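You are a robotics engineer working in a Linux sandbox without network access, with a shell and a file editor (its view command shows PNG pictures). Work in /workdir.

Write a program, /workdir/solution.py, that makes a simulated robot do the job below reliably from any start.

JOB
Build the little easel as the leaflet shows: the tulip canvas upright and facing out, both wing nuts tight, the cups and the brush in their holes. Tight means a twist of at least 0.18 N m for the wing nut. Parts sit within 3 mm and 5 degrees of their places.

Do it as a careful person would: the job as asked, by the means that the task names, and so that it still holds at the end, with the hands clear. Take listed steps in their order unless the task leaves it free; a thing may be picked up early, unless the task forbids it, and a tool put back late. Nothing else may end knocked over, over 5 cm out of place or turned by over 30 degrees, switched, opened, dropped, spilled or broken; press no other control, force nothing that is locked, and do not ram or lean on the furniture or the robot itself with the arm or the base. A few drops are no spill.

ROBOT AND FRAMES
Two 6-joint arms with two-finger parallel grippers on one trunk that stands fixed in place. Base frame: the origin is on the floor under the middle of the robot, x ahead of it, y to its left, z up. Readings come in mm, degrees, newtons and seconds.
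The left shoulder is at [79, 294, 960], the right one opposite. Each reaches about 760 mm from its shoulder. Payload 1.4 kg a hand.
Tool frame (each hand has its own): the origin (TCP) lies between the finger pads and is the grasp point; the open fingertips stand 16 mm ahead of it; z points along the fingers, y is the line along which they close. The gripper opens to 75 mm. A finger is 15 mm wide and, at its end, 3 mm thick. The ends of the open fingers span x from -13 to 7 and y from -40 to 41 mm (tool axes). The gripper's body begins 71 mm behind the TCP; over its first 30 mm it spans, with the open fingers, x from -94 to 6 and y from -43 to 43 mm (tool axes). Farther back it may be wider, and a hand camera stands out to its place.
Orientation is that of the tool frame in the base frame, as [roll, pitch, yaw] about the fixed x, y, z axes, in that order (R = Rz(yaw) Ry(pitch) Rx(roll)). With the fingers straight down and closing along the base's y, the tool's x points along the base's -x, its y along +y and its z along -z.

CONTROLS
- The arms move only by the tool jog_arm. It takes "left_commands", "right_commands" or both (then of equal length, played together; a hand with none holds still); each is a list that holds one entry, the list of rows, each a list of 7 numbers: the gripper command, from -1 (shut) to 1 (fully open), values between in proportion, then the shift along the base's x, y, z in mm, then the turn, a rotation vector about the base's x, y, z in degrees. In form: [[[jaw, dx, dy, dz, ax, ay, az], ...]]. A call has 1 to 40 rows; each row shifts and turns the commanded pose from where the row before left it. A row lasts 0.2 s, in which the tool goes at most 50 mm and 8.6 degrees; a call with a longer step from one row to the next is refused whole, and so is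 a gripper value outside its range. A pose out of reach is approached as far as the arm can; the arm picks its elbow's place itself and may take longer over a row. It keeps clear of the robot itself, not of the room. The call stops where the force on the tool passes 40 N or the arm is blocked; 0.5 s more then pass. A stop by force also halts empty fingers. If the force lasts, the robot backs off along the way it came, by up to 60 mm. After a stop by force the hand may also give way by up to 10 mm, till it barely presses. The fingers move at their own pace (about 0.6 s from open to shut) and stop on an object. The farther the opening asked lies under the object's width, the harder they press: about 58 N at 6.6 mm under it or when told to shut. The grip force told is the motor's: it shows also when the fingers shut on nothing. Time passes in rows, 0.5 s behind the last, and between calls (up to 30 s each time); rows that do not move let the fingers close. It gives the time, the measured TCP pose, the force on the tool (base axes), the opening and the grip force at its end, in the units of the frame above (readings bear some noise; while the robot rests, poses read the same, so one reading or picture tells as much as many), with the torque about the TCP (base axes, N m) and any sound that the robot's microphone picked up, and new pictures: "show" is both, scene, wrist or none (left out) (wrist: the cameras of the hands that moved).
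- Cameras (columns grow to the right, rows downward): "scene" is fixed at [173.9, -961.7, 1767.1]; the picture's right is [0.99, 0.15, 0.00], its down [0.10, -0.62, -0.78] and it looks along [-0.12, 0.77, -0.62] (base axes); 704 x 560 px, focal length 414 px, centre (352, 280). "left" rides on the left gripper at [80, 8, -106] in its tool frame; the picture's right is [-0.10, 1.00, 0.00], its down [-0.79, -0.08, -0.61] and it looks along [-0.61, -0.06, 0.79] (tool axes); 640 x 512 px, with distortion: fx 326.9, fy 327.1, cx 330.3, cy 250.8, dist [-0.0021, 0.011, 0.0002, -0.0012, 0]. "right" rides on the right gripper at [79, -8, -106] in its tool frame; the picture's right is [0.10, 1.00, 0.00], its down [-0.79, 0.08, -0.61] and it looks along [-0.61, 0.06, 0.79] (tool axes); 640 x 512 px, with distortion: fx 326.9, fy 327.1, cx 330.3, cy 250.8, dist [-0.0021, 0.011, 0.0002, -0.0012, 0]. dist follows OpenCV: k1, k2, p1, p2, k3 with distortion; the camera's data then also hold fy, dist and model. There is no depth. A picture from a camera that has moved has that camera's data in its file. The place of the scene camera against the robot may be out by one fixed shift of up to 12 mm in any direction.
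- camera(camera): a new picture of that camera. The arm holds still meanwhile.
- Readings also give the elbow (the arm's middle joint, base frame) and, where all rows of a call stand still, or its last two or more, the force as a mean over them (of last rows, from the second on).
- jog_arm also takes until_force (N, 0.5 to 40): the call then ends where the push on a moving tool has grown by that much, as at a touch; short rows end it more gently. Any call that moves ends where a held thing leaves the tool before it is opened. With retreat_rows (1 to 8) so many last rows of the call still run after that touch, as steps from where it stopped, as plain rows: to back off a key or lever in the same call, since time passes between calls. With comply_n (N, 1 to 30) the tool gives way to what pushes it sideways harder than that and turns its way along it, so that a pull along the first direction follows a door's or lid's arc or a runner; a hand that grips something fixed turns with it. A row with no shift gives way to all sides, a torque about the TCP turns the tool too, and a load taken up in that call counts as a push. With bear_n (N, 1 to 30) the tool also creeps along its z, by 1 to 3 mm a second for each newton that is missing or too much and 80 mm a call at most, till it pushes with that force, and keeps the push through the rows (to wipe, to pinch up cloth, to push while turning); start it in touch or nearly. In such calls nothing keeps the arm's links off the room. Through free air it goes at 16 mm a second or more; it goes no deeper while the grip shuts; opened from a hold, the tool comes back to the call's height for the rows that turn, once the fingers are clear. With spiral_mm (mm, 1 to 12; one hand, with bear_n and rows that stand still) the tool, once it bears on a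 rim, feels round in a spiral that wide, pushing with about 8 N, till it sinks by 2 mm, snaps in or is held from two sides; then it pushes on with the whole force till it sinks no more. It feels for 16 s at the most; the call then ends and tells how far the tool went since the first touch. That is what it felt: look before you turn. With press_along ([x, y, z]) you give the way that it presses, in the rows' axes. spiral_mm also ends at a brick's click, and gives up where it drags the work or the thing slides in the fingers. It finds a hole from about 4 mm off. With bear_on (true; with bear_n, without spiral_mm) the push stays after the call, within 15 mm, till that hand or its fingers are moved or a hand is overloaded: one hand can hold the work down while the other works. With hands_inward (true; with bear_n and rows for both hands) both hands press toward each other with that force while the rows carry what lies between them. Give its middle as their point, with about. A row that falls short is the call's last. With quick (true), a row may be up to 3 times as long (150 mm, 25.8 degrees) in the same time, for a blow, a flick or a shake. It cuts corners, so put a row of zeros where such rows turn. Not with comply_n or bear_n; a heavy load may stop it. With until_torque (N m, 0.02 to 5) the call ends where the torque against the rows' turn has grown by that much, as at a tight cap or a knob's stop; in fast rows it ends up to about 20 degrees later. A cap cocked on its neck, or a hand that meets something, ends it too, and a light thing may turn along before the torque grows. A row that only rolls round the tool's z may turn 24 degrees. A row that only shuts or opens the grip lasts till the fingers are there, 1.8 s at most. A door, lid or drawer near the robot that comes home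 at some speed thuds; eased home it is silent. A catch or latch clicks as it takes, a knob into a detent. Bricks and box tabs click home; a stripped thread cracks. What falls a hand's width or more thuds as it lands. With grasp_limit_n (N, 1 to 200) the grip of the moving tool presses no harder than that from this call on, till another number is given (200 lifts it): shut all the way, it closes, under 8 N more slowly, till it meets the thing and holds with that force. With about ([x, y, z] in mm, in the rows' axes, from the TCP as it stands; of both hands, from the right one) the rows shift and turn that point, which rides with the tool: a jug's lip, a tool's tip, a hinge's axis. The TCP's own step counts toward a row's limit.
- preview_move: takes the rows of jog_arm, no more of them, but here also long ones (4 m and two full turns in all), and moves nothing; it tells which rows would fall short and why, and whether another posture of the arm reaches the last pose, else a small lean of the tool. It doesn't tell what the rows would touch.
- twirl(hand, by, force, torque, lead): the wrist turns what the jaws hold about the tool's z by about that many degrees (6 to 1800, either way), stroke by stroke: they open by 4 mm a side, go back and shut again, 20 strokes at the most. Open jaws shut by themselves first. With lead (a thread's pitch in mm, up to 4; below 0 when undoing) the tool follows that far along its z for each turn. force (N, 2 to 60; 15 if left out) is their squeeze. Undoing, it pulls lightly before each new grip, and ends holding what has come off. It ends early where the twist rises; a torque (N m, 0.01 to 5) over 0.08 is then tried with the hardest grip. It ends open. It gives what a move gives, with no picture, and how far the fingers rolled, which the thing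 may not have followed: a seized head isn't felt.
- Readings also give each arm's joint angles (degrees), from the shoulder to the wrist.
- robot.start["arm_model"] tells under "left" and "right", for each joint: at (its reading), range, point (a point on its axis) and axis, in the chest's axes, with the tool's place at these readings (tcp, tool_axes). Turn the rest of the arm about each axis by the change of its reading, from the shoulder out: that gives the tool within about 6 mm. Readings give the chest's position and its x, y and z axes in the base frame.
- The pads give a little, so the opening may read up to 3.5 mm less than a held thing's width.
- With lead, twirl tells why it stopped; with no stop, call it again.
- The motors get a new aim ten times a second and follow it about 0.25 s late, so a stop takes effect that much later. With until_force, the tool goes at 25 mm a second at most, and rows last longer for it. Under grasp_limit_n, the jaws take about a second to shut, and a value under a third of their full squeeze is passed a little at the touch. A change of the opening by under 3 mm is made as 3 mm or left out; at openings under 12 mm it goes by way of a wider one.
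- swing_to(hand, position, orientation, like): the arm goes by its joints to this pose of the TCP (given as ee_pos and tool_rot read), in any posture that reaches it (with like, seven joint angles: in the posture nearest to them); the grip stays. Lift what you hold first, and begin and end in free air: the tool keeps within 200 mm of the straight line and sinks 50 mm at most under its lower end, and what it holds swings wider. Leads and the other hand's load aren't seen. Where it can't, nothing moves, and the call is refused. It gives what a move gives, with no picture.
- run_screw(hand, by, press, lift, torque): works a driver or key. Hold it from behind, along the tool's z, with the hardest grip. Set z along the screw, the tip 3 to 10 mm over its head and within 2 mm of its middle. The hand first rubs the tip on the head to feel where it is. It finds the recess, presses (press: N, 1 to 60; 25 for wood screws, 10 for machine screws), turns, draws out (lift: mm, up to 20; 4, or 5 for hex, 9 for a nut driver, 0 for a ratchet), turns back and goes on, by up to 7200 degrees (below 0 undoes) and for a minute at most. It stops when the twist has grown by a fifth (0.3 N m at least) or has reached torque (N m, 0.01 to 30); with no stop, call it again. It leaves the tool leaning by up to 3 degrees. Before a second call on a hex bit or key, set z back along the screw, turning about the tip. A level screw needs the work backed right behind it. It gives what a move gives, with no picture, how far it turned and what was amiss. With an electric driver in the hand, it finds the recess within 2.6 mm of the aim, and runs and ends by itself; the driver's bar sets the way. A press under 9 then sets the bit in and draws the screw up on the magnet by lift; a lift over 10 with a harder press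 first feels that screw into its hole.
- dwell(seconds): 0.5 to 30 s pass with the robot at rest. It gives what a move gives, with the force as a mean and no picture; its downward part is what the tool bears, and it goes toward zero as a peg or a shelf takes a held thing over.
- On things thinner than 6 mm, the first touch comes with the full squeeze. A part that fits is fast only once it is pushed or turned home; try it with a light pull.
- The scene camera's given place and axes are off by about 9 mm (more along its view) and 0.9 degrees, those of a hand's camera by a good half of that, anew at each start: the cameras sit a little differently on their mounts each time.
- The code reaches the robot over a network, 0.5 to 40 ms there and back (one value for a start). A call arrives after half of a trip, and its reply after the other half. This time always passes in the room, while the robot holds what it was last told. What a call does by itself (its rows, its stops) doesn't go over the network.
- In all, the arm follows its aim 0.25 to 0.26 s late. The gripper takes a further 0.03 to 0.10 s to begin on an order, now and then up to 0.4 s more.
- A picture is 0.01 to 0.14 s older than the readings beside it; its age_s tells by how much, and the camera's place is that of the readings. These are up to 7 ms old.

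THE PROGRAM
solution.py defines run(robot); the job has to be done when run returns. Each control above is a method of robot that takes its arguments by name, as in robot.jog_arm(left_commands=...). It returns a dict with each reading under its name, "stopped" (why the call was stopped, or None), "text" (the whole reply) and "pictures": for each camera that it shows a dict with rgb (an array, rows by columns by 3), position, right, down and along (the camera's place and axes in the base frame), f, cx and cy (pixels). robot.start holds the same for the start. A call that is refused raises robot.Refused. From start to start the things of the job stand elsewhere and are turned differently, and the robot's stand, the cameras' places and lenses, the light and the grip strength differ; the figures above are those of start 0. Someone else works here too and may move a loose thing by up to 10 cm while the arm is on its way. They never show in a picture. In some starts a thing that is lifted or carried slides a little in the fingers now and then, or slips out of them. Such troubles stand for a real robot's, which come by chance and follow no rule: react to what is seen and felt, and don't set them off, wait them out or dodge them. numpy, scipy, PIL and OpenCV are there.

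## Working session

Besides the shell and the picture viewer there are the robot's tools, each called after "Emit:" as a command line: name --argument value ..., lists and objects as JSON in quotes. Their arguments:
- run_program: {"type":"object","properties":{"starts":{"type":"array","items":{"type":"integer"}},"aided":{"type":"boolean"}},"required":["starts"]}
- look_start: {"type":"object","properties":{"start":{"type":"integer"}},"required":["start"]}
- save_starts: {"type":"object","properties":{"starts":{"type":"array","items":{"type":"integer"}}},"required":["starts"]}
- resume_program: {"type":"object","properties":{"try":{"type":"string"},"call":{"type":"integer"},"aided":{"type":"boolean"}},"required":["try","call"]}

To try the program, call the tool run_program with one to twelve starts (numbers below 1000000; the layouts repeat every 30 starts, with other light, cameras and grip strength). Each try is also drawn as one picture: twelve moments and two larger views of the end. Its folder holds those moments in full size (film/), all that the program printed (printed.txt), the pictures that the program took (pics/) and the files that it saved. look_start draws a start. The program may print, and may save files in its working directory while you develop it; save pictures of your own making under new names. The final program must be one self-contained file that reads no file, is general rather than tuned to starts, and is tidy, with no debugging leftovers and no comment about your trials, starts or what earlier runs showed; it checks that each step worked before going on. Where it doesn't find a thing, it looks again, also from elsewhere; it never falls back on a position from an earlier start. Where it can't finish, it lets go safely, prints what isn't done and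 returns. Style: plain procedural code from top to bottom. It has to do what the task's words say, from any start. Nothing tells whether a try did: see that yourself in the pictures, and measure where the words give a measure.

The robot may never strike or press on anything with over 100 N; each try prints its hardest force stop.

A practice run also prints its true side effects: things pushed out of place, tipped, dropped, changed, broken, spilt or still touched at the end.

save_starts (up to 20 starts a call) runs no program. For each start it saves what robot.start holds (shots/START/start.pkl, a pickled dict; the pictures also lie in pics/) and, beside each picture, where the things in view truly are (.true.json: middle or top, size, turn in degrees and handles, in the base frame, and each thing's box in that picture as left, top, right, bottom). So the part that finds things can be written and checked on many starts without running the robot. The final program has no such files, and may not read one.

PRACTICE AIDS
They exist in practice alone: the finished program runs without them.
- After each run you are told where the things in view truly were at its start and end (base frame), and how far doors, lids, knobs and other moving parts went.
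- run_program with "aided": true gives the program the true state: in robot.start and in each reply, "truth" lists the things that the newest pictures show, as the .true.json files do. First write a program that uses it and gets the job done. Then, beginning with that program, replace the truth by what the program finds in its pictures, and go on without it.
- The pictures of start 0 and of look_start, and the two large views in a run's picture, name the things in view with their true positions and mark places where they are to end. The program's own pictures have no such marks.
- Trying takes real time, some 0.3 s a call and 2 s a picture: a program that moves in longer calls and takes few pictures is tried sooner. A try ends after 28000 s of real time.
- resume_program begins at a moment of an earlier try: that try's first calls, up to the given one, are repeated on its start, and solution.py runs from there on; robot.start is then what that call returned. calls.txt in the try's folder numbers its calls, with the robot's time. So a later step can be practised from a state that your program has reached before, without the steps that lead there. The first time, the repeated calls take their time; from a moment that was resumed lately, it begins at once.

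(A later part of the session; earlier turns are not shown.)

```bash
cd /workdir && cat src/models.py src/parts.py src/devlog.py
```

```text
def mount(hand):
    """The hand camera's nominal pose in the tool frame."""
    s = SIDE[hand]
    along, right = unit([-0.6096, -0.0598 * s, 0.7905]), unit([-0.0977 * s, 0.9952, 0])
    right = unit(right - along * (right @ along))
    return frame([80, 8 * s, -106], np.array([right, np.cross(along, right), along]).T)


def finger_edges(hand, opening):
    """The fingers' outline as the hand's own camera sees it."""
    both = [[(5.4, 3.14, 14), (5.4, 7.55, -11), (5.6, 22.75, -48)], [(5.5, 0.3, 15.3), (6, 2.7, 15.3)],
            [(1.5, 0, 15.3), (-5, 0, 16.15), (-13.7, 0, 7), (-19.9, 0.1, 0), (-30.1, 0.85, -11), (-39.9, 1.5, -22)]]
    one = [[(-39.9, 1.5, -22), (-51.4, 2.2, -35)], [(3.5, 24.93, -61.6), (-14.5, 24.8, -61.7)]]
    other = [[(3.55, 24.8, -54), (3.3, 24.95, -70)], [(5, -29, -62.85), (5, -8, -62.85)]]
    return shape(2.5, *[outline((np.array(line) + [0, opening / 2, 0]) * [1, s * SIDE[hand], 1], False)
                        for s, lines in ((-1, both + one), (1, both + other)) for line in lines])


@functools.lru_cache(200)
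def gripper(opening):
    """The hand as convex bodies in the tool frame."""
    levels = [(16, -5, 3), (-11, -30, 7.6), (-35, -51.5, 17.5), (-48, -66, 23), (-62, -94, 25), (-76, -94, 25)]
    solids = []
    for s in (-1, 1):
        for pair in zip(levels, levels[1:]):
            solids.append(solid([(x, s * (opening / 2 + y), z) for z, back, thick in pair for x in (back, 5.6) for y in (0, thick)]))
    solids += block(-94, 6, -44, 44, -100, -62.5)['solids'] + block(-90, -12, -32, 32, -200, -100)['solids']
    return {'solids': solids}


@functools.lru_cache(200)
def bulky(opening, hand):
    """The hand with its camera and wrist, as it hides things from the other camera."""
    y = 8 * SIDE[hand]
    extra = block(68, 108, y - 18, y + 18, -138, -92)['solids'] + block(-12, 70, y - 14, y + 14, -136, -108)['solids']
    return {'solids': gripper(opening)['solids'] + extra + block(-130, 0, -45, 45, -290, -135)['solids'], 'margin': 1.2}


POSTS = (-55.0, 55.0)
BASE = shape(4, block(-125, 125, -80, 80, -23, 0), *[window(x - 6.25, x + 6.25, 28.75, 41.25, 0) for x in POSTS],
             ring((-45, -50, 0), 17.5), ring((45, -50, 0), 17.5), ring((103, -48, 0), 5.55))
UPRIGHT = shape(2, block(-5.7, 5.7, -5.8, 5.8, -18, 0), block(-7.7, 7.7, -23.7, 23.7, 0.2, 7.6), block(-7.8, 7.8, -7.8, 7.8, 0.2, 159.9),
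                rod((0, 0, 160), (0, 0, 183), 2.7, ()), ring((0, -7.85, 22), 3.7, (0, 1, 0)), ring((0, 7.85, 22), 3.7, (0, 1, 0)))
PEG = shape(1.2, block(-6.8, 6.8, -21.9, 0, -6.8, 6.8), rod((0, 0, 0), (0, 20, 0), 2.8, (1,)))
LEDGE = shape(3, block(-94.9, 94.9, -12, 15.1, 0.3, 25.8), block(-94.9, 94.9, -35.6, -25.4, 0.3, 25.8),
              {'solids': block(-94.9, 94.9, -35, 15, 0.3, 13)['solids']}, window(-94.9, 94.9, -25.4, -12, 13),
              *[window(x - 8.55, x + 8.55, -8.55, 8.55, 25.8) for x in POSTS])
CLAMP = shape(3, block(-71.9, 71.9, -42.6, 13.5, 0.3, 11.8), *[window(x - 8.7, x + 8.7, -8.7, 8.7, 11.8) for x in POSTS])
CROSSBAR = shape(3, block(-71.9, 71.9, -10.9, 10.9, 0.5, 11.8), *[ring((x, 0, 11.8), 3.64) for x in POSTS])
WING = np.array([(7, 2), (13, 5), (15, 13), (14, 15.7), (11, 16.5), (8, 14), (7, 10)])
NUT = shape(1, rod((0, 0, 0), (0, 0, 9.5), 6.9), ring((0, 0, 9.5), 3.14),
            *[prism([(s * x, -1.75, z) for x, z in WING], (0, 3.5, 0)) for s in (-1, 1)])
WASHER = shape(1, rod((0, 0, 0), (0, 0, 2), 10), ring((0, 0, 2), 3.4))
CUP = shape(2, rod((0, 0, 0), (0, 0, 42), 16.5), ring((0, 0, 42), 14.5))
BRUSH = shape(2, rod((0, 0, 0), (0, 0, 82), 4.8), {'solids': rod((0, 0, 82), (0, 0, 130), 4.5)['solids']})
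CANVAS = shape(3, block(-75, 75, -6, 6, 0, 90))
STAND = shape(3, block(-50, 50, -21, -7, 0, 18), block(-50, 50, 7, 21, 0, 18), {'solids': block(-72, 72, -12, 12, 0, 5)['solids']})
RACK = shape(2, block(-22, 22, -20, 20, 0, 30), block(-22, 22, -120, -20, 0, 8), block(-18, 18, -60.3, -49.7, 8, 16),
             block(-18, 18, -105.3, -94.7, 8, 16), {'solids': block(-12, 12, -142, 42, 0, 6)['solids']})
LEAFLET = shape(8, outline([(-210, 0, 1), (210, 0, 1), (210, 167, 265), (-210, 167, 265)]),
                *[{'solids': [solid([(x, y, z) for x in (-210, 210) for z in (low, low + 33) for y in (0.63 * z + 1, 193)])]}
                  for low in range(0, 264, 33)])


def grips(spots, yaws, pitches, width, lying=np.eye(4), best=0):
    """Ways to hold a part: the tool's pose in the part's frame, the width held and a cost.

    A spot is (x, y, height of the lowest fingertip corner, cost); with a pitch over 0 the hand leans to its camera's side.
    """
    found = []
    for (x, y, z, cost), yaw, pitch in itertools.product(spots, yaws, pitches):
        p = np.radians(pitch)
        z = z + 6 * np.cos(p) + max(7 * np.sin(p), -3.5 * np.sin(p))
        pose = inv(lying) @ shift(x, y, z) @ rz(yaw) @ ry(-pitch) @ frame(R=DOWN) @ inv(PAD)
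        found.append({'pose': pose, 'width': width, 'cost': cost + ((pitch - best) / 45) ** 2})
    return found


def spins(turn, step, about_point=(0, 0, 0)):
    return frame(about_point) @ turn(np.arange(0, 360, step)) @ inv(frame(about_point))


PAD = shift(-1.5, 0, 10)
PITCHES = (-32, -24, -16, -8, 0, 10, 20, 30, 38, 45, 51)
LYING = shift(z=7.8) @ ry(90)
ONLY = np.eye(4)[None]

# For each kind of part: its model, how it rests on the table, the turns that leave it the same, and the ways to hold it.
KINDS = {
    'base': dict(model=BASE, colour='wood', levels=(5, 24), weight=1.5, middle=(0, -50, -5), rest=shift(z=26), same=ONLY,
                 grips=grips([(0, -50, -10, 0)], (90, -90), PITCHES[1:], 58.5, best=15)),
    'upright': dict(model=UPRIGHT, colour='wood', levels=(3, 12), weight=0.33, middle=(0, 0, 70), rest=LYING, same=spins(rz, 180),
                    grips=grips([(z, 0, 2.5, abs(z - 70) / 80) for z in (45, 70, 95)], (0, 180), PITCHES + (42, 48), 15.6, LYING)),
    'peg': dict(model=PEG, colour='dark', levels=(4, 10), weight=0.03, middle=(0, -9, 0), rest=shift(z=7), same=spins(ry, 90),
                grips=grips([(0, -13, -4.8, 0)], (90, -90), PITCHES + (48,), 13.8)),
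    'ledge': dict(model=LEDGE, colour='wood', levels=(3, 24), weight=1.3, middle=(0, -10, 12), rest=shift(), same=ONLY,
                  grips=grips([(x, -10.3, 9, abs(x) / 60) for x in (-78, -72, -35, 0, 35, 72, 78)], (0, 180), PITCHES + (48,), 50.8)),
    'canvas': dict(model=CANVAS, colour='paper', levels=(40, 75, 88), weight=0.6, middle=(0, 0, 45), rest=shift(), same=ONLY,
                   askew=(3, 6, 8, 10), grips=grips([(x, 0, 68, abs(x) / 40) for x in (-60, -45, -30, -20, -10, 0, 10, 20, 30, 45, 60)],
                                                    (0, 180), PITCHES + (60, 70), 12)),
    'clamp': dict(model=CLAMP, colour='dark', levels=(2, 10), weight=0.62, middle=(0, -15, 6), rest=shift(), same=ONLY,
                  grips=grips([(x, -14.6, 2.5, abs(x) / 30) for x in (-25, -12, 0, 12, 25)], (0, 180), PITCHES, 56)),
    'crossbar': dict(model=CROSSBAR, colour='wood', levels=(2, 10), weight=0.25, middle=(0, 0, 6), rest=shift(), same=spins(rz, 180),
                     grips=grips([(x, 0, 2.5, abs(x) / 30) for x in (-25, -12, 0, 12, 25)], (0,), PITCHES, 22)),
    'washer': dict(model=WASHER, askew=(), colour='steel', levels=(1,), weight=0.04, middle=(0, 0, 1), rest=shift(), same=spins(rz, 10), grips=grips([(0, 0, -2.5, 0)], (0,), PITCHES[2:-2], 20, best=8)),
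    'nut': dict(model=NUT, colour='brass', levels=(4, 9), weight=0.15, middle=(0, 0, 7), rest=shift(), same=spins(rz, 180), grips=grips([(0, 0, 2.5, 0)], (0,), PITCHES, 13.8, best=25)),
    'cup': dict(model=CUP, askew=(), colour='blue', levels=(5, 38), weight=0.15, force=12, middle=(0, 0, 20), rest=shift(), same=spins(rz, 15), grips=grips([(0, 0, 25, 0)], (0,), PITCHES, 33, best=15)),
    'brush': dict(model=BRUSH, askew=(), colour='red', levels=(4,), weight=0.06, middle=(0, 0, 65), rest=shift(z=4.8) @ ry(90), same=spins(rz, 15), grips=grips([(0, 0, 55, 0)], (0,), PITCHES, 9.6, best=30)),
    'rack': dict(model=RACK, colour='wood', levels=(1, 7), rest=shift()),
    'stand': dict(model=joined((STAND, np.eye(4)), (CANVAS, shift(z=5))), sign=block(-50, 50, -21, -7, 0, 18), colour='wood',
                  levels=(3, 15), rest=shift()),
    'leaflet': dict(model=LEAFLET, colour='paper', levels=(0,), rest=shift()),
}
import pickle, time, os
np.set_printoptions(precision=2,suppress=True,linewidth=220)
D={'n':0,'v':0,'log':None,'calls':[],'t0':time.process_time()}
def log(*a):
    if D['log'] is None: D['log']=open('log.txt','w')
    print(f"[{D['n']}]",*[round(float(x),2) if isinstance(x,(float,np.floating)) else x for x in a],file=D['log']); D['log'].flush()
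def log_call(hand,part,options):
    D['n']+=1; r=S['now']
    with open('calls.pk','ab') as f: pickle.dump(dict(n=D['n'],hand=hand,aims=part[[0,-2,-1]],rows=len(part)-1,options=options,jaw=S['jaw'][hand],now={k:v for k,v in r.items() if k!='pictures'}),f)
    if r['stopped'] or 'reach' in r['text']: log('!!',hand,r['stopped'],[l for l in r['text'].split('\n') if 'reach' in l])
def log_view(view,reply):
    D['n']+=1; view['n']=D['n']
    d={k:v for k,v in view.items() if k not in ('rgb','gx','gy','blocked')}; d['mount']=S['mount'][view['hand']]; d['truth']=D['truth']=reply.get('truth')
    with open('views.pk','ab') as f: pickle.dump(d,f)
def truth(name,hand=None):
    r=S['robot'].camera(camera=hand or 'scene'); D['n']+=1
    return [t for t in r.get('truth',[]) if t['name']==name]
def log_fit(view,name,model,result,others,delta):
    log('  fit',name,'n',result['count'],'sup',result['support'],delta)
    pts=contour(view,model,result['C'],others)[0]
    with open('fits.pk','ab') as f: pickle.dump(dict(n=view['n'],name=name,uv=project(view,apply(result['C'],pts)),C=result['C'],support=result['support']),f)
def checkpoint(**extra):
    with open('state_%d.pk'%D['n'],'wb') as f: pickle.dump(({k:v for k,v in S.items() if k not in('robot','now','views')},{k:v for k,v in S['now'].items() if k!='pictures'},extra),f)
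def restore(robot,path):
    s,now,extra=pickle.load(open(path,'rb')); S.clear(); S['pressing']=None; S.update(s); S['robot']=robot; S['now']=now; D['n']=int(path.split('_')[-1][:-3]); return extra
def log_truth(name=None):
    kinds={'base':'base','upright':'upright','peg':'peg','ledge':'canvas ledge','canvas':'tulip','clamp':'clamp','crossbar':'crossbar','washer':'washer','nut':'nut','cup':'cup','brush':'brush'}
    tr=D.get('truth') or []; b=[t for t in tr if t['name']=='easel base']
    if b: D['base']=shift(*b[0]['centre'])@shift(z=13)@rz(b[0]['yaw'])
    if 'base' not in D: return
    for t in tr:
        if name is None or kinds[name.split()[0]] in t['name']:
            p=apply(inv(D['base']),t['centre'])
            if abs(p[0])<130 and abs(p[1])<85: log('  TRUTH',t['name'],p,'yaw',wrap(t['yaw']-yaw_of(D['base'])),'tilt',t['tilt'],t['foot_top_z'])
def restore_at(robot,run,n):
    import glob
    d=glob.glob('/workdir/runs/'+run+'*')[0]; k=max(k for k in [int(f.split('_')[-1][:-3]) for f in glob.glob(d+'/state_*.pk')] if k<=n); extra=restore(robot,d+'/state_%d.pk'%k); D['n']=n
    with open(d+'/calls.pk','rb') as f:
        while f.peek(1):
            c=pickle.load(f)
            if k<c['n']<=n: S['now']=c['now']; h=c['hand']; S['aim'][h]=c['aims'][-1]; S['jaw'][h]=c['jaw']; S['goal'][h]=tool(h)
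    return extra
def log_end():
    log('END',S['done'],S['now']['time'],time.process_time()-D['t0']); print('calls',D['n'],'cpu',round(time.process_time()-D['t0']))
```

```bash
cd /workdir && cat src/ctl.py src/plan.py
```

```text
# ---------------------------------------------------------------- moving

class Trouble(Exception):
    """A step did not work out; the text says how."""


def reading(hand):
    now = S['now']
    return frame(now[hand + '_ee_pos'], Rotation.from_euler('xyz', now[hand + '_tool_rot'], degrees=True).as_matrix())


def angles(hand):
    return joints(hand, reading(hand))[0]


def tool(hand):
    return true_pose(hand, angles(hand))


def opening(hand):
    return S['now'][hand + '_opening']


def send(hand, aims, width=None, **options):
    """Plays the aims (commanded poses) row by row. True if the call ran to its end."""
    jaws = np.zeros(len(aims)) + (S['jaw'][hand] if width is None else np.clip(width / 37.5 - 1, -1, 1))
    S['jaw'][hand] = jaws[-1]
    for first in range(0, len(aims), 40):
        part = np.concatenate([[S['aim'][hand]], aims[first:first + 40]])
        rows = np.column_stack([jaws[first:first + 40], gap(part[:-1], part[1:])]).tolist()
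        S['now'] = S['robot'].jog_arm(**{hand + '_commands': [rows]}, **options)
        short = S['now']['stopped'] or 'out of reach' in S['now']['text']
        log_call(hand, part, options)
        S['aim'][hand] = reading(hand) if short else part[-1]
        check_hold(hand)
        if short:
            return False
    return True


def check_hold(hand):
    """Notes a part that has slipped out of the fingers as lying somewhere below them."""
    held = S['held']
    if held and held['hand'] == hand and (opening(hand) < held['width'] - 4 or 'left the tool' in str(S['now']['stopped'])):
        pose = tool(hand) @ held['pose']
        under = shift(*pose[:2, 3], TABLE) @ rz(yaw_of(pose @ inv(KINDS[held['kind']]['rest']))) @ KINDS[held['kind']]['rest']
        S['things'][held['name']] = new_thing(held['kind'], held['source'] if norm((pose - held['source'])[:2, 3]) < 15 else under)
        S['held'], S['goal'][hand] = None, tool(hand)
        S['doubts'].add(held['name'])
        raise Trouble('the ' + held['name'] + ' slipped out of the fingers')


def new_thing(kind, pose):
    return {'kind': kind, 'model': KINDS[kind]['model'], 'pose': pose}


def in_rows(hand, path, pace):
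    """Cuts a path of joint angles into commanded poses, at most pace mm and degrees apart."""
    aims = [S['aim'][hand]]
    for a, b in zip([joints(hand, aims[0])[0]] + list(path[:-1]), path):
        count = int(np.abs(b - a).max() / 9) + 1
        while True:
            poses = np.concatenate([aims[-1:], forward(hand, np.linspace(a, b, count + 1)[1:])])
            steps = gap(poses[:-1], poses[1:])
            excess = max(norm(steps[:, :3]).max() / pace[0], norm(steps[:, 3:]).max() / pace[1])
            if excess <= 1:
                break
            count = int(count * excess) + 1
        aims += list(poses[1:])
    return np.array(aims[1:])


def set_grip(hand, width, rows=3, **options):
    send(hand, np.array([S['aim'][hand]] * rows), width, **options)


def commanded(hand):
    return joints(hand, S['aim'][hand])[0]


def leverage(hand, q, point):
    """For each joint, the shift (m) of a point of the tool and its turn, per radian."""
    links = chain(hand, q)
    axes = joint_axes(hand, links)
    at = (links[6][..., :3, :3] * np.asarray(point, float)[..., None, :]).sum(-1) + links[6][..., :3, 3]
    arms = at[..., None, :] - np.stack([link[..., :3, 3] for link in links[:6]], -2)
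    return np.concatenate([np.cross(axes, arms) / 1000, axes], -1)


def stiffness(hand, T, point, way):
    """The force (N) for each mm that a point of the tool, held in line, is commanded beyond a stop."""
    J = leverage(hand, solve_arm(hand, T)[0], point)[:, :3]
    return way @ np.linalg.solve(1000 * J.T @ (np.radians(1 / STIFFNESS)[:, None] * J), way)


def beyond(hand, q, push=(0, 0, 0), point=(0, 0, 0)):
    """The command with which the soft joints reach q, bear the load, and push (N) with a point of the tool."""
    loads, held = [(point, push)], S['held']
    if held and held['hand'] == hand:
        loads.append((apply(held['pose'], KINDS[held['kind']]['middle']), UP * held['weight']))
    torque = sum((leverage(hand, q, at)[..., :3] * np.asarray(force, float)[..., None, :]).sum(-1) for at, force in loads)
    return np.clip(q + S['lag'][hand] + torque / STIFFNESS, Q_LOW + 0.5, Q_HIGH - 0.5)


def drive(hand, poses, push=(0, 0, 0), point=(0, 0, 0), pace=(30, 6), **options):
    """Takes the tool through true poses."""
    S['goal'][hand] = poses[-1]
    return send(hand, in_rows(hand, beyond(hand, solve_arm(hand, np.asarray(poses))[0], push, point), pace), **options)


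def glide(hand, T, step=12.0, **options):
    """Goes straight to T, in rows of step mm at most."""
    way = gap(S['goal'][hand], T)
    count = int(max(norm(way[:3]) / step, norm(way[3:]) / 5)) + 1
    return drive(hand, between(S['goal'][hand], T, count), **options)


def off_by(hand, T, point):
    return apply(tool(hand), point) - apply(T, point)


def settle(hand, T, point=(0, 0, 0), within=1.0, way=UP, tries=4, **options):
    """Goes to T through free air and corrects till the point is within so many mm, twice that along the way."""
    offs = []
    for attempt in range(tries):
        glide(hand, T, **options)
        off = off_by(hand, T, point)
        offs.append(off)
        if norm(off - way * (off @ way) / 2) < within:
            break
        S['lag'][hand] += 0.5 * np.clip(solve_arm(hand, T)[0] - angles(hand), -2, 2)
    log('  settle', *offs)


# ---------------------------------------------------------------- calibration

def look(hand):
    """A picture of the hand's camera, with the camera's pose and the hand itself masked out."""
    reply = S['robot'].camera(camera=hand)
    view = make_view(reply['pictures'][hand])
    view.update(hand=hand, q=angles(hand), opening=opening(hand))
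    view['pose'] = camera_pose(hand, view['q'])
    view['blocked'] = cover(view, gripper(round(view['opening'])), inv(S['mount'][hand]), 3)
    log_view(view, reply)
    return view


def misses(sights, marks):
    out = np.zeros((len(sights), 6))
    for hand in SIDE:
        own = [i for i, sight in enumerate(sights) if sight['hand'] == hand]
        if own:
            q, C, mark = (np.array([sights[i][key] for i in own]) for key in ('q', 'C', 'mark'))
            out[own] = untwist(inv(marks[mark]) @ camera_pose(hand, q) @ C)
    return out


def note_sight(view, result, mark):
    """Keeps a measured pose of something that stands still, for the arm's calibration."""
    slop = adjoint(inv(S['mount'][view['hand']] @ result['C'])) * [0.5, 0.5, 0.5, 0.12, 0.12, 0.12]
    spread = np.linalg.inv(result['info'] + np.eye(6) * 1e-3) + slop @ slop.T
    S['sights'].append({'hand': view['hand'], 'q': view['q'], 'C': result['C'], 'mark': mark,
                        'weight': np.linalg.inv(np.linalg.cholesky(spread))})


def calibrate():
    """Adjusts both arms' errors and the places of the things seen till all sights agree."""
    sights, size = S['sights'], len(ARM_USUAL)
    weights = np.array([sight['weight'] for sight in sights])
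    own = np.array([sight['mark'] for sight in sights])
    for scale in (30, 8, 4, 3):
        marks = np.array(S['marks'])
        miss = misses(sights, marks)
        J = np.zeros((len(sights), 6, 2 * size + 3 * len(marks)))
        for k in range(size):
            for hand in SIDE:
                S['errors'][hand][k] += 0.01
            change = (misses(sights, marks) - miss) / 0.01
            for i, hand in enumerate(SIDE):
                S['errors'][hand][k] -= 0.01
                J[:, :, i * size + k] = change * np.array([sight['hand'] == hand for sight in sights])[:, None]
        for k, step in enumerate(np.eye(3) * 0.01):
            J[np.arange(len(sights)), :, 2 * size + 3 * own + k] = (misses(sights, nudged(marks, step)) - miss) / 0.01
        miss = (weights @ miss[..., None])[..., 0]
        trust = 1 / np.sqrt(1 + (norm(miss) / scale) ** 2)
        J = ((weights @ J) * trust[:, None, None]).reshape(6 * len(sights), -1)
        hold = 1 / np.concatenate([ARM_SPREAD, ARM_SPREAD, np.full(3 * len(marks), 100.0)]) ** 2
        away = np.concatenate([S['errors'][hand] - ARM_USUAL for hand in SIDE] + [np.zeros(3 * len(marks))])
        step = -np.linalg.solve(J.T @ J + np.diag(hold), J.T @ (miss * trust[:, None]).ravel() + hold * away)
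        for i, hand in enumerate(SIDE):
            S['errors'][hand] += step[i * size:(i + 1) * size]
        S['marks'] = list(nudged(marks, step[2 * size:].reshape(-1, 3)))
    log('calibrate', len(sights), np.sort(norm(miss))[[len(miss) // 2, -1]], *[S['errors'][hand].round(1) for hand in SIDE])


def nudged(T, step):
    """The pose slid over the table and turned about its own origin by step (x, y, yaw)."""
    step = np.asarray(step, float)
    return frame(T[..., :3, 3] + step * [1, 1, 0], (rz(step[..., 2]) @ T)[..., :3, :3])


def begin(robot):
    S.clear()
    S.update(robot=robot, now=robot.start, sights=[], marks=[], jaw={hand: 1.0 for hand in SIDE},
             errors={hand: ARM_USUAL.copy() for hand in SIDE}, mount={hand: mount(hand) for hand in SIDE})
    S.update(aim={hand: reading(hand) for hand in SIDE}, goal={hand: tool(hand) for hand in SIDE},
             lag={hand: np.zeros(6) for hand in SIDE}, things={}, held=None, blank={}, doubts=set(), failed=[], keep_off=[],
             table=np.array([[100, -820], [860, 840]]), prepared=0, done=0, unchecked=None, upset=False)


def find_camera(hand):
    views = []
    for width in (30, 50, 75):
        set_grip(hand, width, 4)
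        views.append(look(hand))
        views[-1]['blocked'][:] = 0
    S['mount'][hand], support = find_mount(hand, views)
    S['blank'][hand] = {key: views[-1][key] for key in ('hand', 'fx', 'fy', 'cx', 'cy', 'dist')}
    S['blank'][hand]['blocked'] = cover(views[-1], gripper(75), inv(S['mount'][hand]), 3)
    log('mount', hand, untwist(inv(mount(hand)) @ S['mount'][hand]), support)


# ---------------------------------------------------------------- keeping clear

def bounds(model):
    """The model's bodies as boxes (low and high corner) in its own frame."""
    return np.array([(body['corners'].min(0), body['corners'].max(0)) for body in model['solids']])


@functools.lru_cache(200)
def hand_balls(width):
    """The hand with its camera as balls (x, y, z, radius) in the tool frame."""
    rows = [(14.5, 1.5, -3.5, 2), (8, 2, -10, 3), (0, 2.8, -17, 3), (-10, 3.8, -25, 4), (-22, 6, -33, 3), (-35, 9, -41, 3),
            (-48, 11.5, -53, 3), (-66, 13, -80, 4)]
    balls = [(x, s * (width / 2 + r), z, r) for z, r, back, count in rows for x in np.linspace(back, 5.6 - r, count) for s in (-1, 1)]
    balls += [(x, y, -82, 21) for x in (-76, -44, -12) for y in (-27, 0, 27)]
    balls += [(-48, 0, -125, 40), (-46, 0, -160, 42), (0, 0, -122, 13), (25, 0, -122, 13), (50, 0, -122, 13)]
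    return np.array(balls)


def fill(model, size=17.0):
    """Balls that cover a model."""
    balls = []
    for low, high in bounds(model):
        counts = np.ceil((high - low) / size).astype(int)
        cell = (high - low) / counts
        balls += [(*(low + cell * (np.array(i) + 0.5)), norm(cell) / 2) for i in np.ndindex(*counts)]
    return np.array(balls)


def arm_balls(hand, q, width, load=None):
    """The centres (stack, ball, xyz) and radii of the balls that make up the arm, its hand and its load."""
    links = frame(S['errors'][hand][12:15]) @ np.array(chain(hand, true_joints(hand, q)))
    own = np.vstack([hand_balls(round(width)), [*apply(S['mount'][hand], (0, 0, -11)), 14]] + ([] if load is None else [load]))
    centres = [apply(links[6], own[:, :3]), apply(links[4], [(0, 0, 0), (52, 0, 0), (0, 0, 74)]),
               apply(links[2], [(0, 0, 0), (65, 0, 55), (125, 0, 60), (185, 0, 60)])]
    return np.concatenate(centres, -2), np.concatenate([own[:, 3], [42, 36, 45, 48, 42, 40, 40]])


def boxes_of(model, pose):
    return [(inv(pose), low, high) for low, high in bounds(model)]


def without(*names):
    return {name: thing for name, thing in S['things'].items() if name not in names}


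def scenery(things):
    """Boxes for the robot's stand and for these things."""
    boxes = [(np.eye(4), np.array(low, float), np.array(high, float)) for low, high in ROBOT]
    return boxes + [box for thing in things.values() for box in boxes_of(thing['model'], thing['pose'])]


def arm_boxes(hand, q, width=75, load=None, margin=0):
    centres, radii = arm_balls(hand, q, width, load)
    return [(np.eye(4), c - r - margin, c + r + margin) for c, r in zip(centres, radii) if r > 5]


def obstacles(hand):
    """All that an arm has to keep off just now, but the table top."""
    other = OTHER[hand]
    return scenery(S['things']) + S['keep_off'] + arm_boxes(other, angles(other), opening(other), margin=25)


def room(centres, radii, boxes, cap=40.0):
    """The least distance (at most cap) from each stack's balls to the boxes."""
    least = np.full(len(centres), cap)
    lows, highs = (centres - radii[:, None]).min(1) - cap, (centres + radii[:, None]).max(1) + cap
    for T, low, high in boxes:
        middle, half = apply(inv(T), (low + high) / 2), np.abs(T[:3, :3].T) @ (high - low) / 2
        near = np.nonzero(((middle + half > lows) & (middle - half < highs)).all(1))[0]
        if len(near):
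            out = np.abs(apply(T, centres[near]) - (low + high) / 2) - (high - low) / 2
            distance = norm(np.maximum(out, 0)) + np.minimum(out.max(-1), 0) - radii
            least[near] = np.minimum(least[near], distance.min(1))
    return least


def clearance(hand, q, width, boxes, load=None, floor=TABLE):
    centres, radii = arm_balls(hand, q, width, load)
    height = centres[..., 2] - radii - floor
    return np.minimum(room(centres, radii, boxes), (height + np.where(radii < 4, 8, 0)).min(1))


def route(hand, start, goal, width, boxes, load=None):
    """Joint angles to pass on a free way from start to goal, or None. The room asked for grows away from both ends."""
    ends = np.array([start, goal])
    tight = np.minimum(clearance(hand, ends, width, boxes, load, TABLE + 35) - 1.5, 3)
    places = true_pose(hand, ends)
    chance = np.random.default_rng(0)

    def free(path, most):
        q = np.vstack([np.linspace(a, b, int((np.abs(b - a) * LEVERS).sum() / 14) + 2) for a, b in zip([start] + path, path)])
        gone = norm(true_pose(hand, q)[:, None, :3, 3] - places[:, :3, 3])
        needed = np.minimum(most, (tight + np.where(tight < 0, 0.15, most / 150) * gone).min(1))
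        return all((clearance(hand, q[some], width, boxes, load, TABLE + 35) >= needed[some]).all()
                   for some in (slice(None, None, 7), slice(None)))

    def beside(T, offset):
        return np.clip(solve_arm(hand, frame(offset) @ T)[0], Q_LOW + 4, Q_HIGH - 4)

    def ways():
        yield [goal]
        for level in np.arange(places[:, 2, 3].min() + 40, 1180, 40):
            yield [beside(T, UP * (level - T[2, 3])) for T in places if level > T[2, 3]] + [goal]
        for attempt in range(300):
            first, last = (beside(T, chance.uniform([-80, -60, 0], [30, 60, 150]) * chance.uniform(0.2, 1)) for T in places)
            middle = (first + last) / 2 + chance.normal(0, 1, 6) * [15, 15, 15, 20, 15, 20] - [0, 20, 0, 0, 0, 0]
            yield [first, np.clip(middle, Q_LOW + 4, Q_HIGH - 4), last, goal]

    return next((path for most in (22, 12, 6) for path in ways() if free(path, most)), None)


LEVERS = np.array([7, 7, 6, 4, 3, 2])
ROBOT = [((-150, -446, 788), (172, 446, 868)), ((-60, -60, 860), (60, 60, 1800)),
         ((5, 245, 860), (115, 355, 1010)), ((5, -355, 860), (115, -245, 1010))]
```

```bash
cd /workdir && sed -n 1,470p src/work.py
```

```text
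# ---------------------------------------------------------------- going places

def load_of(hand):
    held = S['held']
    if held is None or held['hand'] != hand:
        return None
    balls = fill(held['model'])
    return np.column_stack([apply(held['pose'], balls[:, :3]), balls[:, 3]])


def travel(hand, T, width=None):
    """Takes the tool to T on a way that is free of all that is known."""
    goal = solve_arm(hand, T)[0]
    load = load_of(hand)
    path = route(hand, angles(hand), goal, width or opening(hand), obstacles(hand), load)
    if path is None:
        raise Trouble('no free way for the ' + hand + ' arm')
    S['goal'][hand], S['lag'][hand] = T, np.zeros(6)
    aims = in_rows(hand, beyond(hand, np.array(path)), (42, 7.5) if load is None else (30, 6))
    if len(aims) > 1:
        aims = np.concatenate([aims[:-1], between(aims[-2], aims[-1], 6)[[2, 4, 5]]])
    if not send(hand, aims, width):
        S['goal'][hand] = tool(hand)
        raise Trouble('the ' + hand + ' arm was stopped on its way')
    if norm(gap(tool(hand), T)[:3]) > 6 and load is None:
        log('resync', hand, gap(T, tool(hand)))
        S['aim'][hand], S['goal'][hand] = reading(hand), tool(hand)


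def posture(hand, x, y, z, yaw, pitch):
    """A tool pose given for the left hand, mirrored for the right one."""
    return shift(x, SIDE[hand] * y, z) @ rz(SIDE[hand] * yaw) @ ry(-pitch) @ frame(R=DOWN)


def park(hand):
    T = posture(hand, 250, 480, 1000, 30, 10)
    if norm(gap(tool(hand), T)[:3]) > 30:
        travel(hand, T, 75)


def effort(hand, poses, width, boxes, least=2.0):
    """How awkward it is to pass through poses (stations, candidates, 4, 4); infinite where it can't be done."""
    q, slack = solve_arm(hand, poses)
    slack = slack.min(0)
    cost = np.full(len(slack), np.inf)
    for some in np.array_split(np.nonzero(slack > 3)[0], len(slack) // 3000 + 1):
        if len(some):
            free = clearance(hand, q[:, some].reshape(-1, 6), width, boxes).reshape(len(q), -1).min(0)
            cost[some] = np.where(free > least, 8 / (slack[some] - 1) + 5 / np.maximum(free, 1), np.inf)
    return cost


# ---------------------------------------------------------------- looking closely

def firmness(pose, shifts, turns):
    """A prior in a model's own frame, from spreads along and about the axes that its pose is given in."""
    R = np.kron(np.eye(2), pose[:3, :3])
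    return R.T @ np.diag(1 / np.square([*shifts, *turns])) @ R


def in_front(view, name):
    """The other things, as they might hide this one in the view."""
    others = [(thing['model'], inv(view['pose']) @ thing['pose']) for key, thing in S['things'].items() if key != name]
    held, other = S['held'], OTHER[view['hand']]
    if held:
        others.append((held['model'], inv(view['pose']) @ tool(held['hand']) @ held['pose']))
    return others + [(bulky(round(opening(other)), other), inv(view['pose']) @ tool(other))]


def sight(view, name, reach=0, slack=4.0):
    """Fits a thing that rests on the table to the view, near where it was last seen."""
    thing, others = S['things'][name], in_front(view, name)
    prior = inv(view['pose']) @ thing['pose']
    start = best_shift(view, thing['model'], prior, reach, others) if reach else prior
    hold = firmness(thing['pose'], (slack, slack, 1.0), (0.3, 0.3, slack))
    result = fit(view, thing['model'], start, hold, others, (6, 4, 2.5, 1.5, 1, 0.8) if reach else (2.5, 1.5, 1, 0.8), prior)
    result['pose'] = view['pose'] @ result['C']
    log_fit(view, name, thing['model'], result, others, gap(thing['pose'], result['pose']))
    return result


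def lookouts(hand, point, distance, boxes, count=500):
    """Tool poses, in free air and within reach, from which the hand's camera sees the point."""
    chance = np.random.default_rng(len(S['sights']))
    heading = np.degrees(np.arctan2(point[1] - 300 * SIDE[hand], point[0] - 60))
    turn = rz(heading + chance.uniform(-110, 110, count)) @ ry(chance.uniform(-60, 20, count)) @ rx(chance.uniform(-30, 30, count))
    poses = frame(point) @ turn @ frame(R=DOWN) @ shift(0.37 * distance - 80, 0, 106 - 0.93 * distance)
    return poses[np.isfinite(effort(hand, poses[None], 75, boxes, 25)) & (poses[:, 2, 3] > TABLE + 80)]


def study_base(hand, count):
    """Looks at the base from postures unlike those before, which teaches the arm's errors."""
    for _ in range(count):
        poses = lookouts(hand, S['things']['base']['pose'][:3, 3], 250, obstacles(hand))
        if len(poses) == 0:
            return
        before = np.array([np.zeros(6)] + [s['q'] for s in S['sights'] if s['hand'] == hand])
        travel(hand, poses[norm(solve_arm(hand, poses)[0][:, None] - before).min(1).argmax()], 75)
        view = look(hand)
        result = fit(view, BASE, best_shift(view, BASE, inv(view['pose']) @ S['marks'][-1], 25), [15, 15, 15, 4, 4, 4],
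                     in_front(view, 'base'), (6, 4, 2.5, 1.5, 1, 0.8))
        log_fit(view, 'study', BASE, result, (), gap(S['marks'][-1], view['pose'] @ result['C']))
        if result['support'] > 0.75 and result['count'] > 100:
            note_sight(view, result, len(S['marks']) - 1)
            calibrate()
            S['things']['base']['pose'] = S['marks'][-1]
        elif result['support'] < 0.5 and result['count'] > 100:
            S['doubts'].add('base')
            raise Trouble('the base is not where it was')


# ---------------------------------------------------------------- choosing a grip

def grip_poses(kind):
    return np.array([grip['pose'] for grip in KINDS[kind]['grips']])


def wide(kind, askew=0.0):
    """The opening with which the fingers come down on a part, when turned askew to it by so many degrees."""
    a, width = np.radians(abs(askew)), KINDS[kind]['grips'][0]['width']
    return width + 16 + 150 * a if kind == 'canvas' else (width + 24 * np.sin(a)) / np.cos(a) + 16 - 8 * (a > 0)


def way_up(kind, T, askew):
    """The shift from the grip to where the tool hovers; a canvas that has been tilted in its slot comes out aslant."""
    return 30 * unit(UP - T[..., :3, 1] * T[..., 2:3, 1]) if kind == 'canvas' and askew else HOVER * UP


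def both_hands(function, *arguments):
    return [np.array(part) for part in zip(*[function(hand, *arguments) for hand in SIDE])]


def pick_costs(hand, kind, poses, boxes, askew=0.0):
    """For each pose of a part and each grip: the least cost of taking it so, and the tool's pose for that.

    A part that is gripped askew turns into line as the fingers shut: the canvas tilts in its slot, all else turns on the table.
    """
    G, same = grip_poses(kind), KINDS[kind]['same']
    T = poses[:, None, None] @ same[:, None] @ G
    pivots = frame(apply(T, PAD[:3, 3])) if kind != 'canvas' else poses[:, None, None] @ shift(z=6.5) @ ry(90)
    T = pivots @ rz(askew) @ inv(pivots) @ T
    cost = np.full(T.shape[:3], np.inf)
    some = (T[..., 2, 2] < -0.3) & (np.abs(T[..., 2, 1]) < 0.22) & (wide(kind, askew) <= 75)
    lifts = frame(np.array([0, 0.45, 1])[:, None, None] * way_up(kind, T[some], askew))
    cost[some] = effort(hand, lifts @ T[some], wide(kind, askew), boxes)
    for failed in S['failed']:
        cost += 3 * (failed['hand'] == hand) * np.exp(-norm((T - failed['T']) * [3, 3, 3, 0.02]).sum(-1))
    best = cost.argmin(1)
    index = np.arange(len(poses))[:, None], best, np.arange(len(G))
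    return cost[index], T[index]


def place_costs(hand, step, things):
    """For each grip: the least cost of putting the part in its place with it, and the part's goal in the base for that."""
    kind = step['kind']
    G, width = grip_poses(kind), KINDS[kind]['grips'][0]['width']
    goals = step['goal'] @ (spins(rz, 15) if kind == 'nut' else KINDS[kind]['same'])
    stations = [frame(step['out'] * height) for height in np.linspace(4 * (kind == 'washer'), step['lead'], 4)]
    stations += [frame(step['hover'])]
    if kind == 'nut':
        stations += [step['goal'] @ shift(z=z) @ rz(turn) @ inv(step['goal']) for z in (1, 10) for turn in (6, -45, -96)]
    T = (things['base']['pose'] @ np.array(stations))[:, None, None] @ goals[:, None] @ G
    cost = effort(hand, T.reshape(len(stations), -1, 4, 4), min(width + 8, 75), scenery(things), 1.2).reshape(T.shape[1:3])
    after = both_hands(pinch_costs, step, things, 4)[0].min() / 2 if kind == 'peg' else 0
    return cost.min(0) + own_costs(kind) + after, goals[cost.argmin(0)]


@functools.lru_cache(20)
def own_costs(kind):
    """The grips' own costs; infinite for those in which the hand would meet the part itself."""
    balls = np.vstack([hand_balls(round(wide(kind))), [87, 0, -115, 24]])
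    free = room(apply(grip_poses(kind), balls[:, :3]), balls[:, 3], boxes_of(KINDS[kind]['model'], np.eye(4)))
    return np.array([grip['cost'] for grip in KINDS[kind]['grips']]) + np.where(free > 2, 0, np.inf)


@functools.lru_cache(20)
def built(count):
    """The easel after so many steps."""
    return joined((BASE, np.eye(4)), *[(KINDS[step['kind']]['model'], step['goal']) for step in STEPS[:count]])


def easel(pose):
    """The base with all that has been fitted to it; it is recognised by its own edges alone."""
    return {'kind': 'base', 'model': dict(BASE, solids=built(S['done'])['solids']), 'pose': pose}


def scene_at(site, step):
    """The easel at the site as it will be before the step, with all that will still be in its holder then."""
    count = [other is step for other in STEPS].index(True)
    gone = [other['kind'] for other in STEPS[:count + 1]]
    things = {name: thing for name, thing in S['things'].items() if thing['kind'] in HOLDERS + STORED and thing['kind'] not in gone}
    return dict(things, base={'model': built(count), 'pose': site})


def last_step(kind):
    return [step for step in STEPS if step['kind'] == kind][-1]


def free_spots(kind, boxes, count=160):
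    """Poses in which such a part could rest on the table with room about it."""
    model = KINDS[kind]['model']
    balls, chance = fill(model, 30), np.random.default_rng(S['done'] + len(S['failed']))
    x, y, yaw = chance.uniform([240, -560, 0], [520, 560, 360], (4000, 3)).T
    poses = shift(x, y, TABLE) @ rz(yaw) @ centred(model, KINDS[kind]['rest'])
    centres = apply(poses, balls[:, :3])
    free = room(centres, balls[:, 3], boxes, 35) * on_table(centres, 35).all(1)
    order = np.argsort(-free, kind='stable')[:count]
    return poses[order[free[order] > 5]]


def next_move(name, step, things, keep_off=()):
    """The cheapest next move of the part among these things: into the easel, or to a spot from which it gets there.

    Without a step the part is only put by for later, clear of the boxes keep_off.
    """
    kind, pose, boxes = S['things'][name]['kind'], S['things'][name]['pose'][None], scenery(things)

    def move(cost, T, askew=0.0, **target):
        side, grip = np.unravel_index(cost.argmin(), cost.shape)
        return dict(name=name, cost=cost.min(), hand=list(SIDE)[side], grip=KINDS[kind]['grips'][grip], T=T[side, 0, grip], askew=askew,
                    **{key: value[side, grip] for key, value in target.items()})

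    take, T = both_hands(pick_costs, kind, pose, boxes)
    finish, goals = both_hands(place_costs, step or last_step(kind), things if step else scene_at(S['site'], last_step(kind)))
    moves = [move(take[:, 0] + finish + (0 if step else np.inf), T, goal=goals)]
    if moves[0]['cost'] < 5 or np.isinf(finish).all():
        return moves[0]
    later = boxes + boxes_of(built(len(STEPS)), S['site'])
    pegs_due = any(other['kind'] == 'peg' for other in STEPS[S['done']:])
    spots = free_spots(kind, later + list(keep_off) + [(inv(S['site']), *box) for box in ELBOW_ROOM[:1 + pegs_due]])
    if len(spots) == 0:
        return moves[0]
    at_spot, tools = both_hands(pick_costs, kind, spots, later)
    for _ in range(3):
        onward = at_spot + own_costs(kind) + (at_spot + finish[:, None]).min((0, 2))[:, None] + (8 if kind in STORED else 3)
        finish = np.minimum(finish, onward.min(1))
    spot = np.take_along_axis(tools, onward.argmin(1)[:, None, :, None, None], 1)[:, 0] @ inv(grip_poses(kind))
    moves.append(move(take[:, 0] + onward.min(1), T, spot=spot))
    for askew in np.outer(KINDS[kind].get('askew', (8, 16, 25, 35)), (1, -1)).ravel():
        if min(m['cost'] for m in moves) > 9 + abs(askew) / 8 + 5 * (kind in STORED):
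            take, T = both_hands(pick_costs, kind, pose, boxes, askew)
            extra = abs(askew) / 2 if kind == 'canvas' else 2 + abs(askew) / 8
            moves.append(move(take[:, 0] + onward.min(1) + extra, T, askew, spot=spot))
    if min(m['cost'] for m in moves) > 18 and kind not in STORED + ('cup',):
        moves += drags(name, boxes, onward.min(1))
    return min(moves, key=lambda m: m['cost'])


TIPS = np.array([(x, y, 16) for x in (-5, 5.5) for y in (-3, 3)])


def drags(name, boxes, onward):
    """Ways to draw a part with the tips of the shut fingers to where it can be gripped, or at least towards the hands."""
    kind, model, pose = (S['things'][name][key] for key in ('kind', 'model', 'pose'))
    ways = np.array([apply(rz(turn), (length, 0, 0)) for turn in range(0, 360, 20) for length in (40, 80, 130, 190)])
    balls, parts = fill(model, 12), np.linspace(0, 1, 12)
    centres = apply(pose, balls[:, :3]) + (ways[:, None] * parts[:, None])[:, :, None]
    free = room(centres.reshape(-1, len(balls), 3), balls[:, 3], boxes).reshape(len(ways), -1)
    ways = ways[(free > np.minimum(free[:, :1] - 1 + 30 * parts, 5)).all(1) & on_table(centres[:, -1], 5).all(1)]
    if len(ways) == 0:
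        return []
    then = (both_hands(pick_costs, kind, frame(ways) @ pose, boxes)[0] + onward[:, None]).min((0, 2))
    far = np.min([norm(centres[0, 0].mean(0)[:2] + np.vstack([ways, UP])[:, :2] - [370, y]) for y in (-250, 0, 250)], 0)
    then = np.minimum(then, np.where(far[:-1] < far[-1] - 25, 20 + far[:-1] / 20, np.inf)) + norm(ways) / 100
    flat, chance, found = pose @ inv(KINDS[kind]['rest']), np.random.default_rng(len(S['failed'])), []
    low, high = np.moveaxis(np.sort(apply(KINDS[kind]['rest'], bounds(model)), 1), 1, 0)

    def heights(points, margin):
        return (((points[:, None] > low - margin) & (points[:, None] < high + margin))[..., :2].all(-1) * high[:, 2]).max(1)

    spots = chance.uniform(low.min(0), high.max(0), (4000, 3))
    spots[:, 2] = heights(spots, -2.5)
    spots = spots[spots[:, 2] > np.maximum(heights(spots, 2) - 1, 0)][:1200]
    for k, hand in itertools.product([k for k in np.argsort(then)[:6] if np.isfinite(then[k])], SIDE):
        steady = apply(flat, spots[heights(spots + 0.5 * spots[:, 2:] * (unit(ways[k]) @ flat[:3, :3]), 0) > 0])
        heading = np.degrees(np.arctan2(pose[1, 3] - 300 * SIDE[hand], pose[0, 3] - 60))
        yaw, pitch, roll = chance.uniform([-100, -58, -40], [100, 40, 40], (len(steady), 3)).T
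        turns = rz(heading + yaw) @ ry(pitch) @ rx(roll) @ frame(R=DOWN)
        tips = TIPS[apply(turns, TIPS)[..., 2].argmin(1)]
        T = frame(steady) @ turns @ frame(-tips)
        cost = effort(hand, frame([30 * UP, 5 * UP, ways[k] / 2 + 5 * UP, ways[k] + 5 * UP, ways[k] + 30 * UP])[:, None] @ T, 0, boxes, 4)
        cost += norm(steady - centres[0, 0].mean(0)) / 60 + np.where(clearance(hand, solve_arm(hand, shift(z=5) @ T)[0], 0, boxes_of(model, pose)) > 2.5, 0, np.inf)
        if len(cost):
            best = cost.argmin()
            found.append(dict(name=name, cost=cost[best] + then[k] + 8, hand=hand, T=T[best], askew=0.0, tip=tips[best], way=ways[k]))
    return found


def plan_move(name, step, keep_off=(), waiting=()):
    """The part's next move or, if other parts are in its way, the next move of one of these."""
    move, things = next_move(name, step, without(name), keep_off), S['things']
    if move['cost'] < 20 or len(waiting) > 1:
        return move
    near = [things[name]['pose'][:3, 3]] + [apply(S['site'], spot) for spot in ((0, -110, 0), (-170, 30, 0), (170, 30, 0)) if step]
    others = [other for other in without(name, *waiting) if things[other]['kind'] not in ('base', 'washer', 'brush') + HOLDERS]
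    blockers = sorted(others, key=lambda other: norm(apply(things[other]['pose'], things[other]['model']['points'])[:, None] - near).min())[:6]
    easier = next_move(name, step, without(name, *blockers), keep_off)
    if not easier['cost'] + 12 < move['cost']:
        return move
    for other in blockers[::-1]:
        fewer = [blocker for blocker in blockers if blocker != other]
        trial = next_move(name, step, without(name, *fewer), keep_off) if fewer else move
        if trial['cost'] < easier['cost'] + 8:
            blockers, easier = fewer, trial
    keep_off = list(keep_off) + arm_boxes(easier['hand'], solve_arm(easier['hand'], easier['T'])[0])
    firsts = [plan_move(other, None, keep_off, (*waiting, name)) for other in blockers]
    moves = [dict(first, cost=first['cost'] + easier['cost'] + 8 * (len(blockers) - 1)) for first in firsts]
    return min([move] + moves, key=lambda option: option['cost'])


HOLDERS = ('rack', 'stand', 'leaflet')
STORED = ('canvas', 'washer', 'brush')
# What the hands need free round the easel: before it, and at its sides till the pegs are in.
ELBOW_ROOM = np.array([[(-130, -230, 12), (130, 0, 200)], [(-215, -70, -8), (215, 130, 200)]])
HOVER = 45.0


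# ---------------------------------------------------------------- taking and putting

def retreat(hand, distance=HOVER):
    """Draws the open hand straight back to where it has most room."""
    T, boxes = tool(hand), obstacles(hand)
    ways = unit([UP, UP - T[:3, 2], -T[:3, 2], -T[:3, 2] * [1, 1, 0.2]])
    q, slack = solve_arm(hand, frame(ways * np.linspace(0.15, 1, 6)[:, None, None] * distance) @ T)
    free = clearance(hand, q.reshape(-1, 6), opening(hand), boxes).reshape(6, -1)
    score = np.minimum(free.min(0), 3) * 10 + free[-1] + 10 * np.minimum(slack.min(0), 0)
    S['goal'][hand] = T
    glide(hand, frame(ways[score.argmax()] * distance) @ T, 8)


def close_look(move, up, width):
    """Hovers over the part, and gives the move's tool pose anew for where the part is seen to be."""
    hand, name, thing = move['hand'], move['name'], S['things'][move['name']]
    park(OTHER[hand])
    roomy = clearance(hand, solve_arm(hand, frame([0.7 * up, up]) @ move['T'])[0], 75, obstacles(hand)).min() > 8
    S['failed'].append(move)
    travel(hand, frame(up) @ move['T'], 75 if roomy else width)
    S['failed'].pop()
    result = sight(look(hand), name, 21)
    if result['support'] < (0.7 if np.ptp(bounds(thing['model'])) > 60 else 0.55) - 0.15 * ('hunted' in thing):
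        S['doubts'].add(name)
        raise Trouble('the ' + name + ' is not where it was')
    before, slid = thing['pose'], gap(thing['pose'], result['pose'])
    thing['pose'] = nudged(before, slid[[0, 1, 5]])
    return shift(z=slid[2]) @ thing['pose'] @ inv(before) @ move['T']


def drag(move):
    """Presses the shut fingers on the part and draws it over the table."""
    hand, name, way, tip = (move[key] for key in ('hand', 'name', 'way', 'tip'))
    T = close_look(move, 30 * UP, 0)
    glide(hand, shift(z=15) @ T, width=0)
    settle(hand, shift(z=5) @ T, tip, 1.2, tries=3)
    # rows, share of the way, press, pull
    k = ramp([(0, 0, 0, 0), (4, 0, 6, 0), (int(norm(way) / 6), 1, 6, 2.5), (3, 1, 6, 1)])
    drive(hand, frame(k[:, :1] * way) @ T, k[:, 1:] @ [-UP, unit(way)], tip)
    gone = gap(T, tool(hand)) * [1, 1, 0, 0, 0, 0]
    log('dragged', way, gone)
    S['things'][name]['pose'] = frame(gone[:3]) @ S['things'][name]['pose']
    S['doubts'].add(name)
    S['failed'].append(move)
    S['goal'][hand] = tool(hand)
    glide(hand, shift(z=30) @ tool(hand), 6)


def grasp(move):
    """Takes hold of a part as planned, after a close look at it. Gives the way up from there."""
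    hand, name, grip, askew = (move[key] for key in ('hand', 'name', 'grip', 'askew'))
    thing = S['things'][name]
    kind, up = KINDS[thing['kind']], way_up(thing['kind'], move['T'], askew)
    T = close_look(move, up, wide(thing['kind'], askew))
    S['failed'].append(move)
    glide(hand, frame(up * 0.6) @ T, width=wide(thing['kind'], askew))
    settle(hand, frame(6 * unit(up)) @ T, PAD[:3, 3], 1.2, tries=3)
    settle(hand, T, PAD[:3, 3], 0.8, tries=2)
    set_grip(hand, 0, 2, grasp_limit_n=kind.get('force', 200))
    log('gripped', name, opening(hand), S['now'][hand + '_gripper_force'], off_by(hand, T, PAD[:3, 3]))
    if not grip['width'] - 4.5 < opening(hand) < (wide(thing['kind'], askew) - 4 if askew else grip['width'] + 2):
        set_grip(hand, wide(thing['kind'], askew))
        S['doubts'].add(name)
        raise Trouble('the fingers missed the ' + name)
    S['failed'].pop()
    pose = inv(grip['pose'])
    slid = gap(pose @ frame(kind['middle']), inv(tool(hand)) @ T @ pose @ frame(kind['middle'])) * [1, 0, 1, 0, 1, 0]
    pose = frame(apply(pose, kind['middle']) + slid[:3], rot(slid[3:]) @ pose[:3, :3]) @ inv(frame(kind['middle']))
    S['held'] = dict(S['things'].pop(name), name=name, hand=hand, pose=pose, taken=pose, weight=kind['weight'],
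                     width=min(opening(hand), grip['width']), source=thing['pose'])
    return up


def pick(move):
    hand, up = move['hand'], grasp(move)
    if move['askew']:
        relax(hand)
    glide(hand, frame(up) @ S['goal'][hand], 8)
    log('lifted', gap(S['goal'][hand], tool(hand)))


def let_go(hand):
    held, S['held'] = S['held'], None
    drive(hand, [S['goal'][hand]] * 3, width=min(opening(hand) + 10, 75))
    return held


def put_down(hand, pose):
    """Sets the held part down on the table at pose."""
    T = pose @ inv(S['held']['pose'])
    travel(hand, shift(z=HOVER) @ T)
    settle(hand, shift(z=6) @ T, PAD[:3, 3], 1.5, tries=2)
    glide(hand, shift(z=-1) @ T, 3)
    held = let_go(hand)
    S['things'][held['name']] = new_thing(held['kind'], pose)
    retreat(hand)


def easel_parts(step):
    """The model, in the base's frame, of what the step's part fits into, and how well its place is known.

    The uprights have play, so only the edges near the mouth count for what goes onto them.
    """
    model, mouths = built(S['done']), apply(frame(step['out'] * step['lead']) @ step['goal'], np.array(step['tips'], float))
    height = mouths[0, 2]
    if height > 0:
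        near = (norm(model['points'][:, None] - mouths).min(1) < 55) & (model['points'][:, 2] > 0.1)
        rods = [rod for rod in model['rods'] if norm(rod[0] - mouths).min() < 55]
        model = dict(model, rods=rods, **{key: model[key][near] for key in ('points', 'tangents', 'ids')})
    play = 1.5 + height / 100
    return model, known_about(frame(mouths.mean(0)), (play, play, 1.0), (0.3, 0.3, 0.3 + play / 5))


def around(view):
    """What may hide the held part and what may hide its mate, placed in the view."""
    held, back = S['held'], inv(view['pose'])
    hand, W = back @ tool(held['hand']), back @ S['things']['base']['pose']
    others = [(thing['model'], back @ thing['pose']) for name, thing in S['things'].items()
              if name != 'base' and norm(thing['pose'][:2, 3] - S['things']['base']['pose'][:2, 3]) < 330]
    if view['hand'] != held['hand']:
        others.append((bulky(round(opening(held['hand'])), held['hand']), hand))
    return others + [(S['things']['base']['model'], W)], others + [(held['model'], hand @ held['pose'])]


def slop(C, point):
    """The spread, in a model's frame, that a fit has beyond its own reckoning: most along the line of sight."""
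    line = (inv(C)[:3, 3] - point) * 0.008
    spread = np.diag(np.square([0.1] * 3 + [0.15] * 3))
    spread[:3, :3] += np.outer(line, line)
    return spread


def edge_info(view, model, C, others):
    points, tangents, _ = contour(view, model, C, others)
    if len(points) < 8:
        return np.zeros((6, 6))
    J = slope(view, C, points, image_edges(view, C, points, tangents)[1])
    return J.T @ J / 4


def watch(step, goal, poses):
    """Takes the free hand to where its camera best sees the held part meet its place."""
    held, W = S['held'], S['things']['base']['pose']
    hand, mate, easel_known = OTHER[held['hand']], *easel_parts(step)
    tips = np.array(step['tips'], float)
    point = apply(W @ frame(step['out'] * step['lead']) @ goal, tips.mean(0))
    boxes = obstacles(hand)
    for T in poses:
        boxes += arm_boxes(held['hand'], solve_arm(held['hand'], T)[0], 75, load_of(held['hand']), 20)
    options = np.concatenate([lookouts(hand, point, distance, boxes)[:25] for distance in (200, 250, 310)])
    part = tool(held['hand']) @ held['pose']
```

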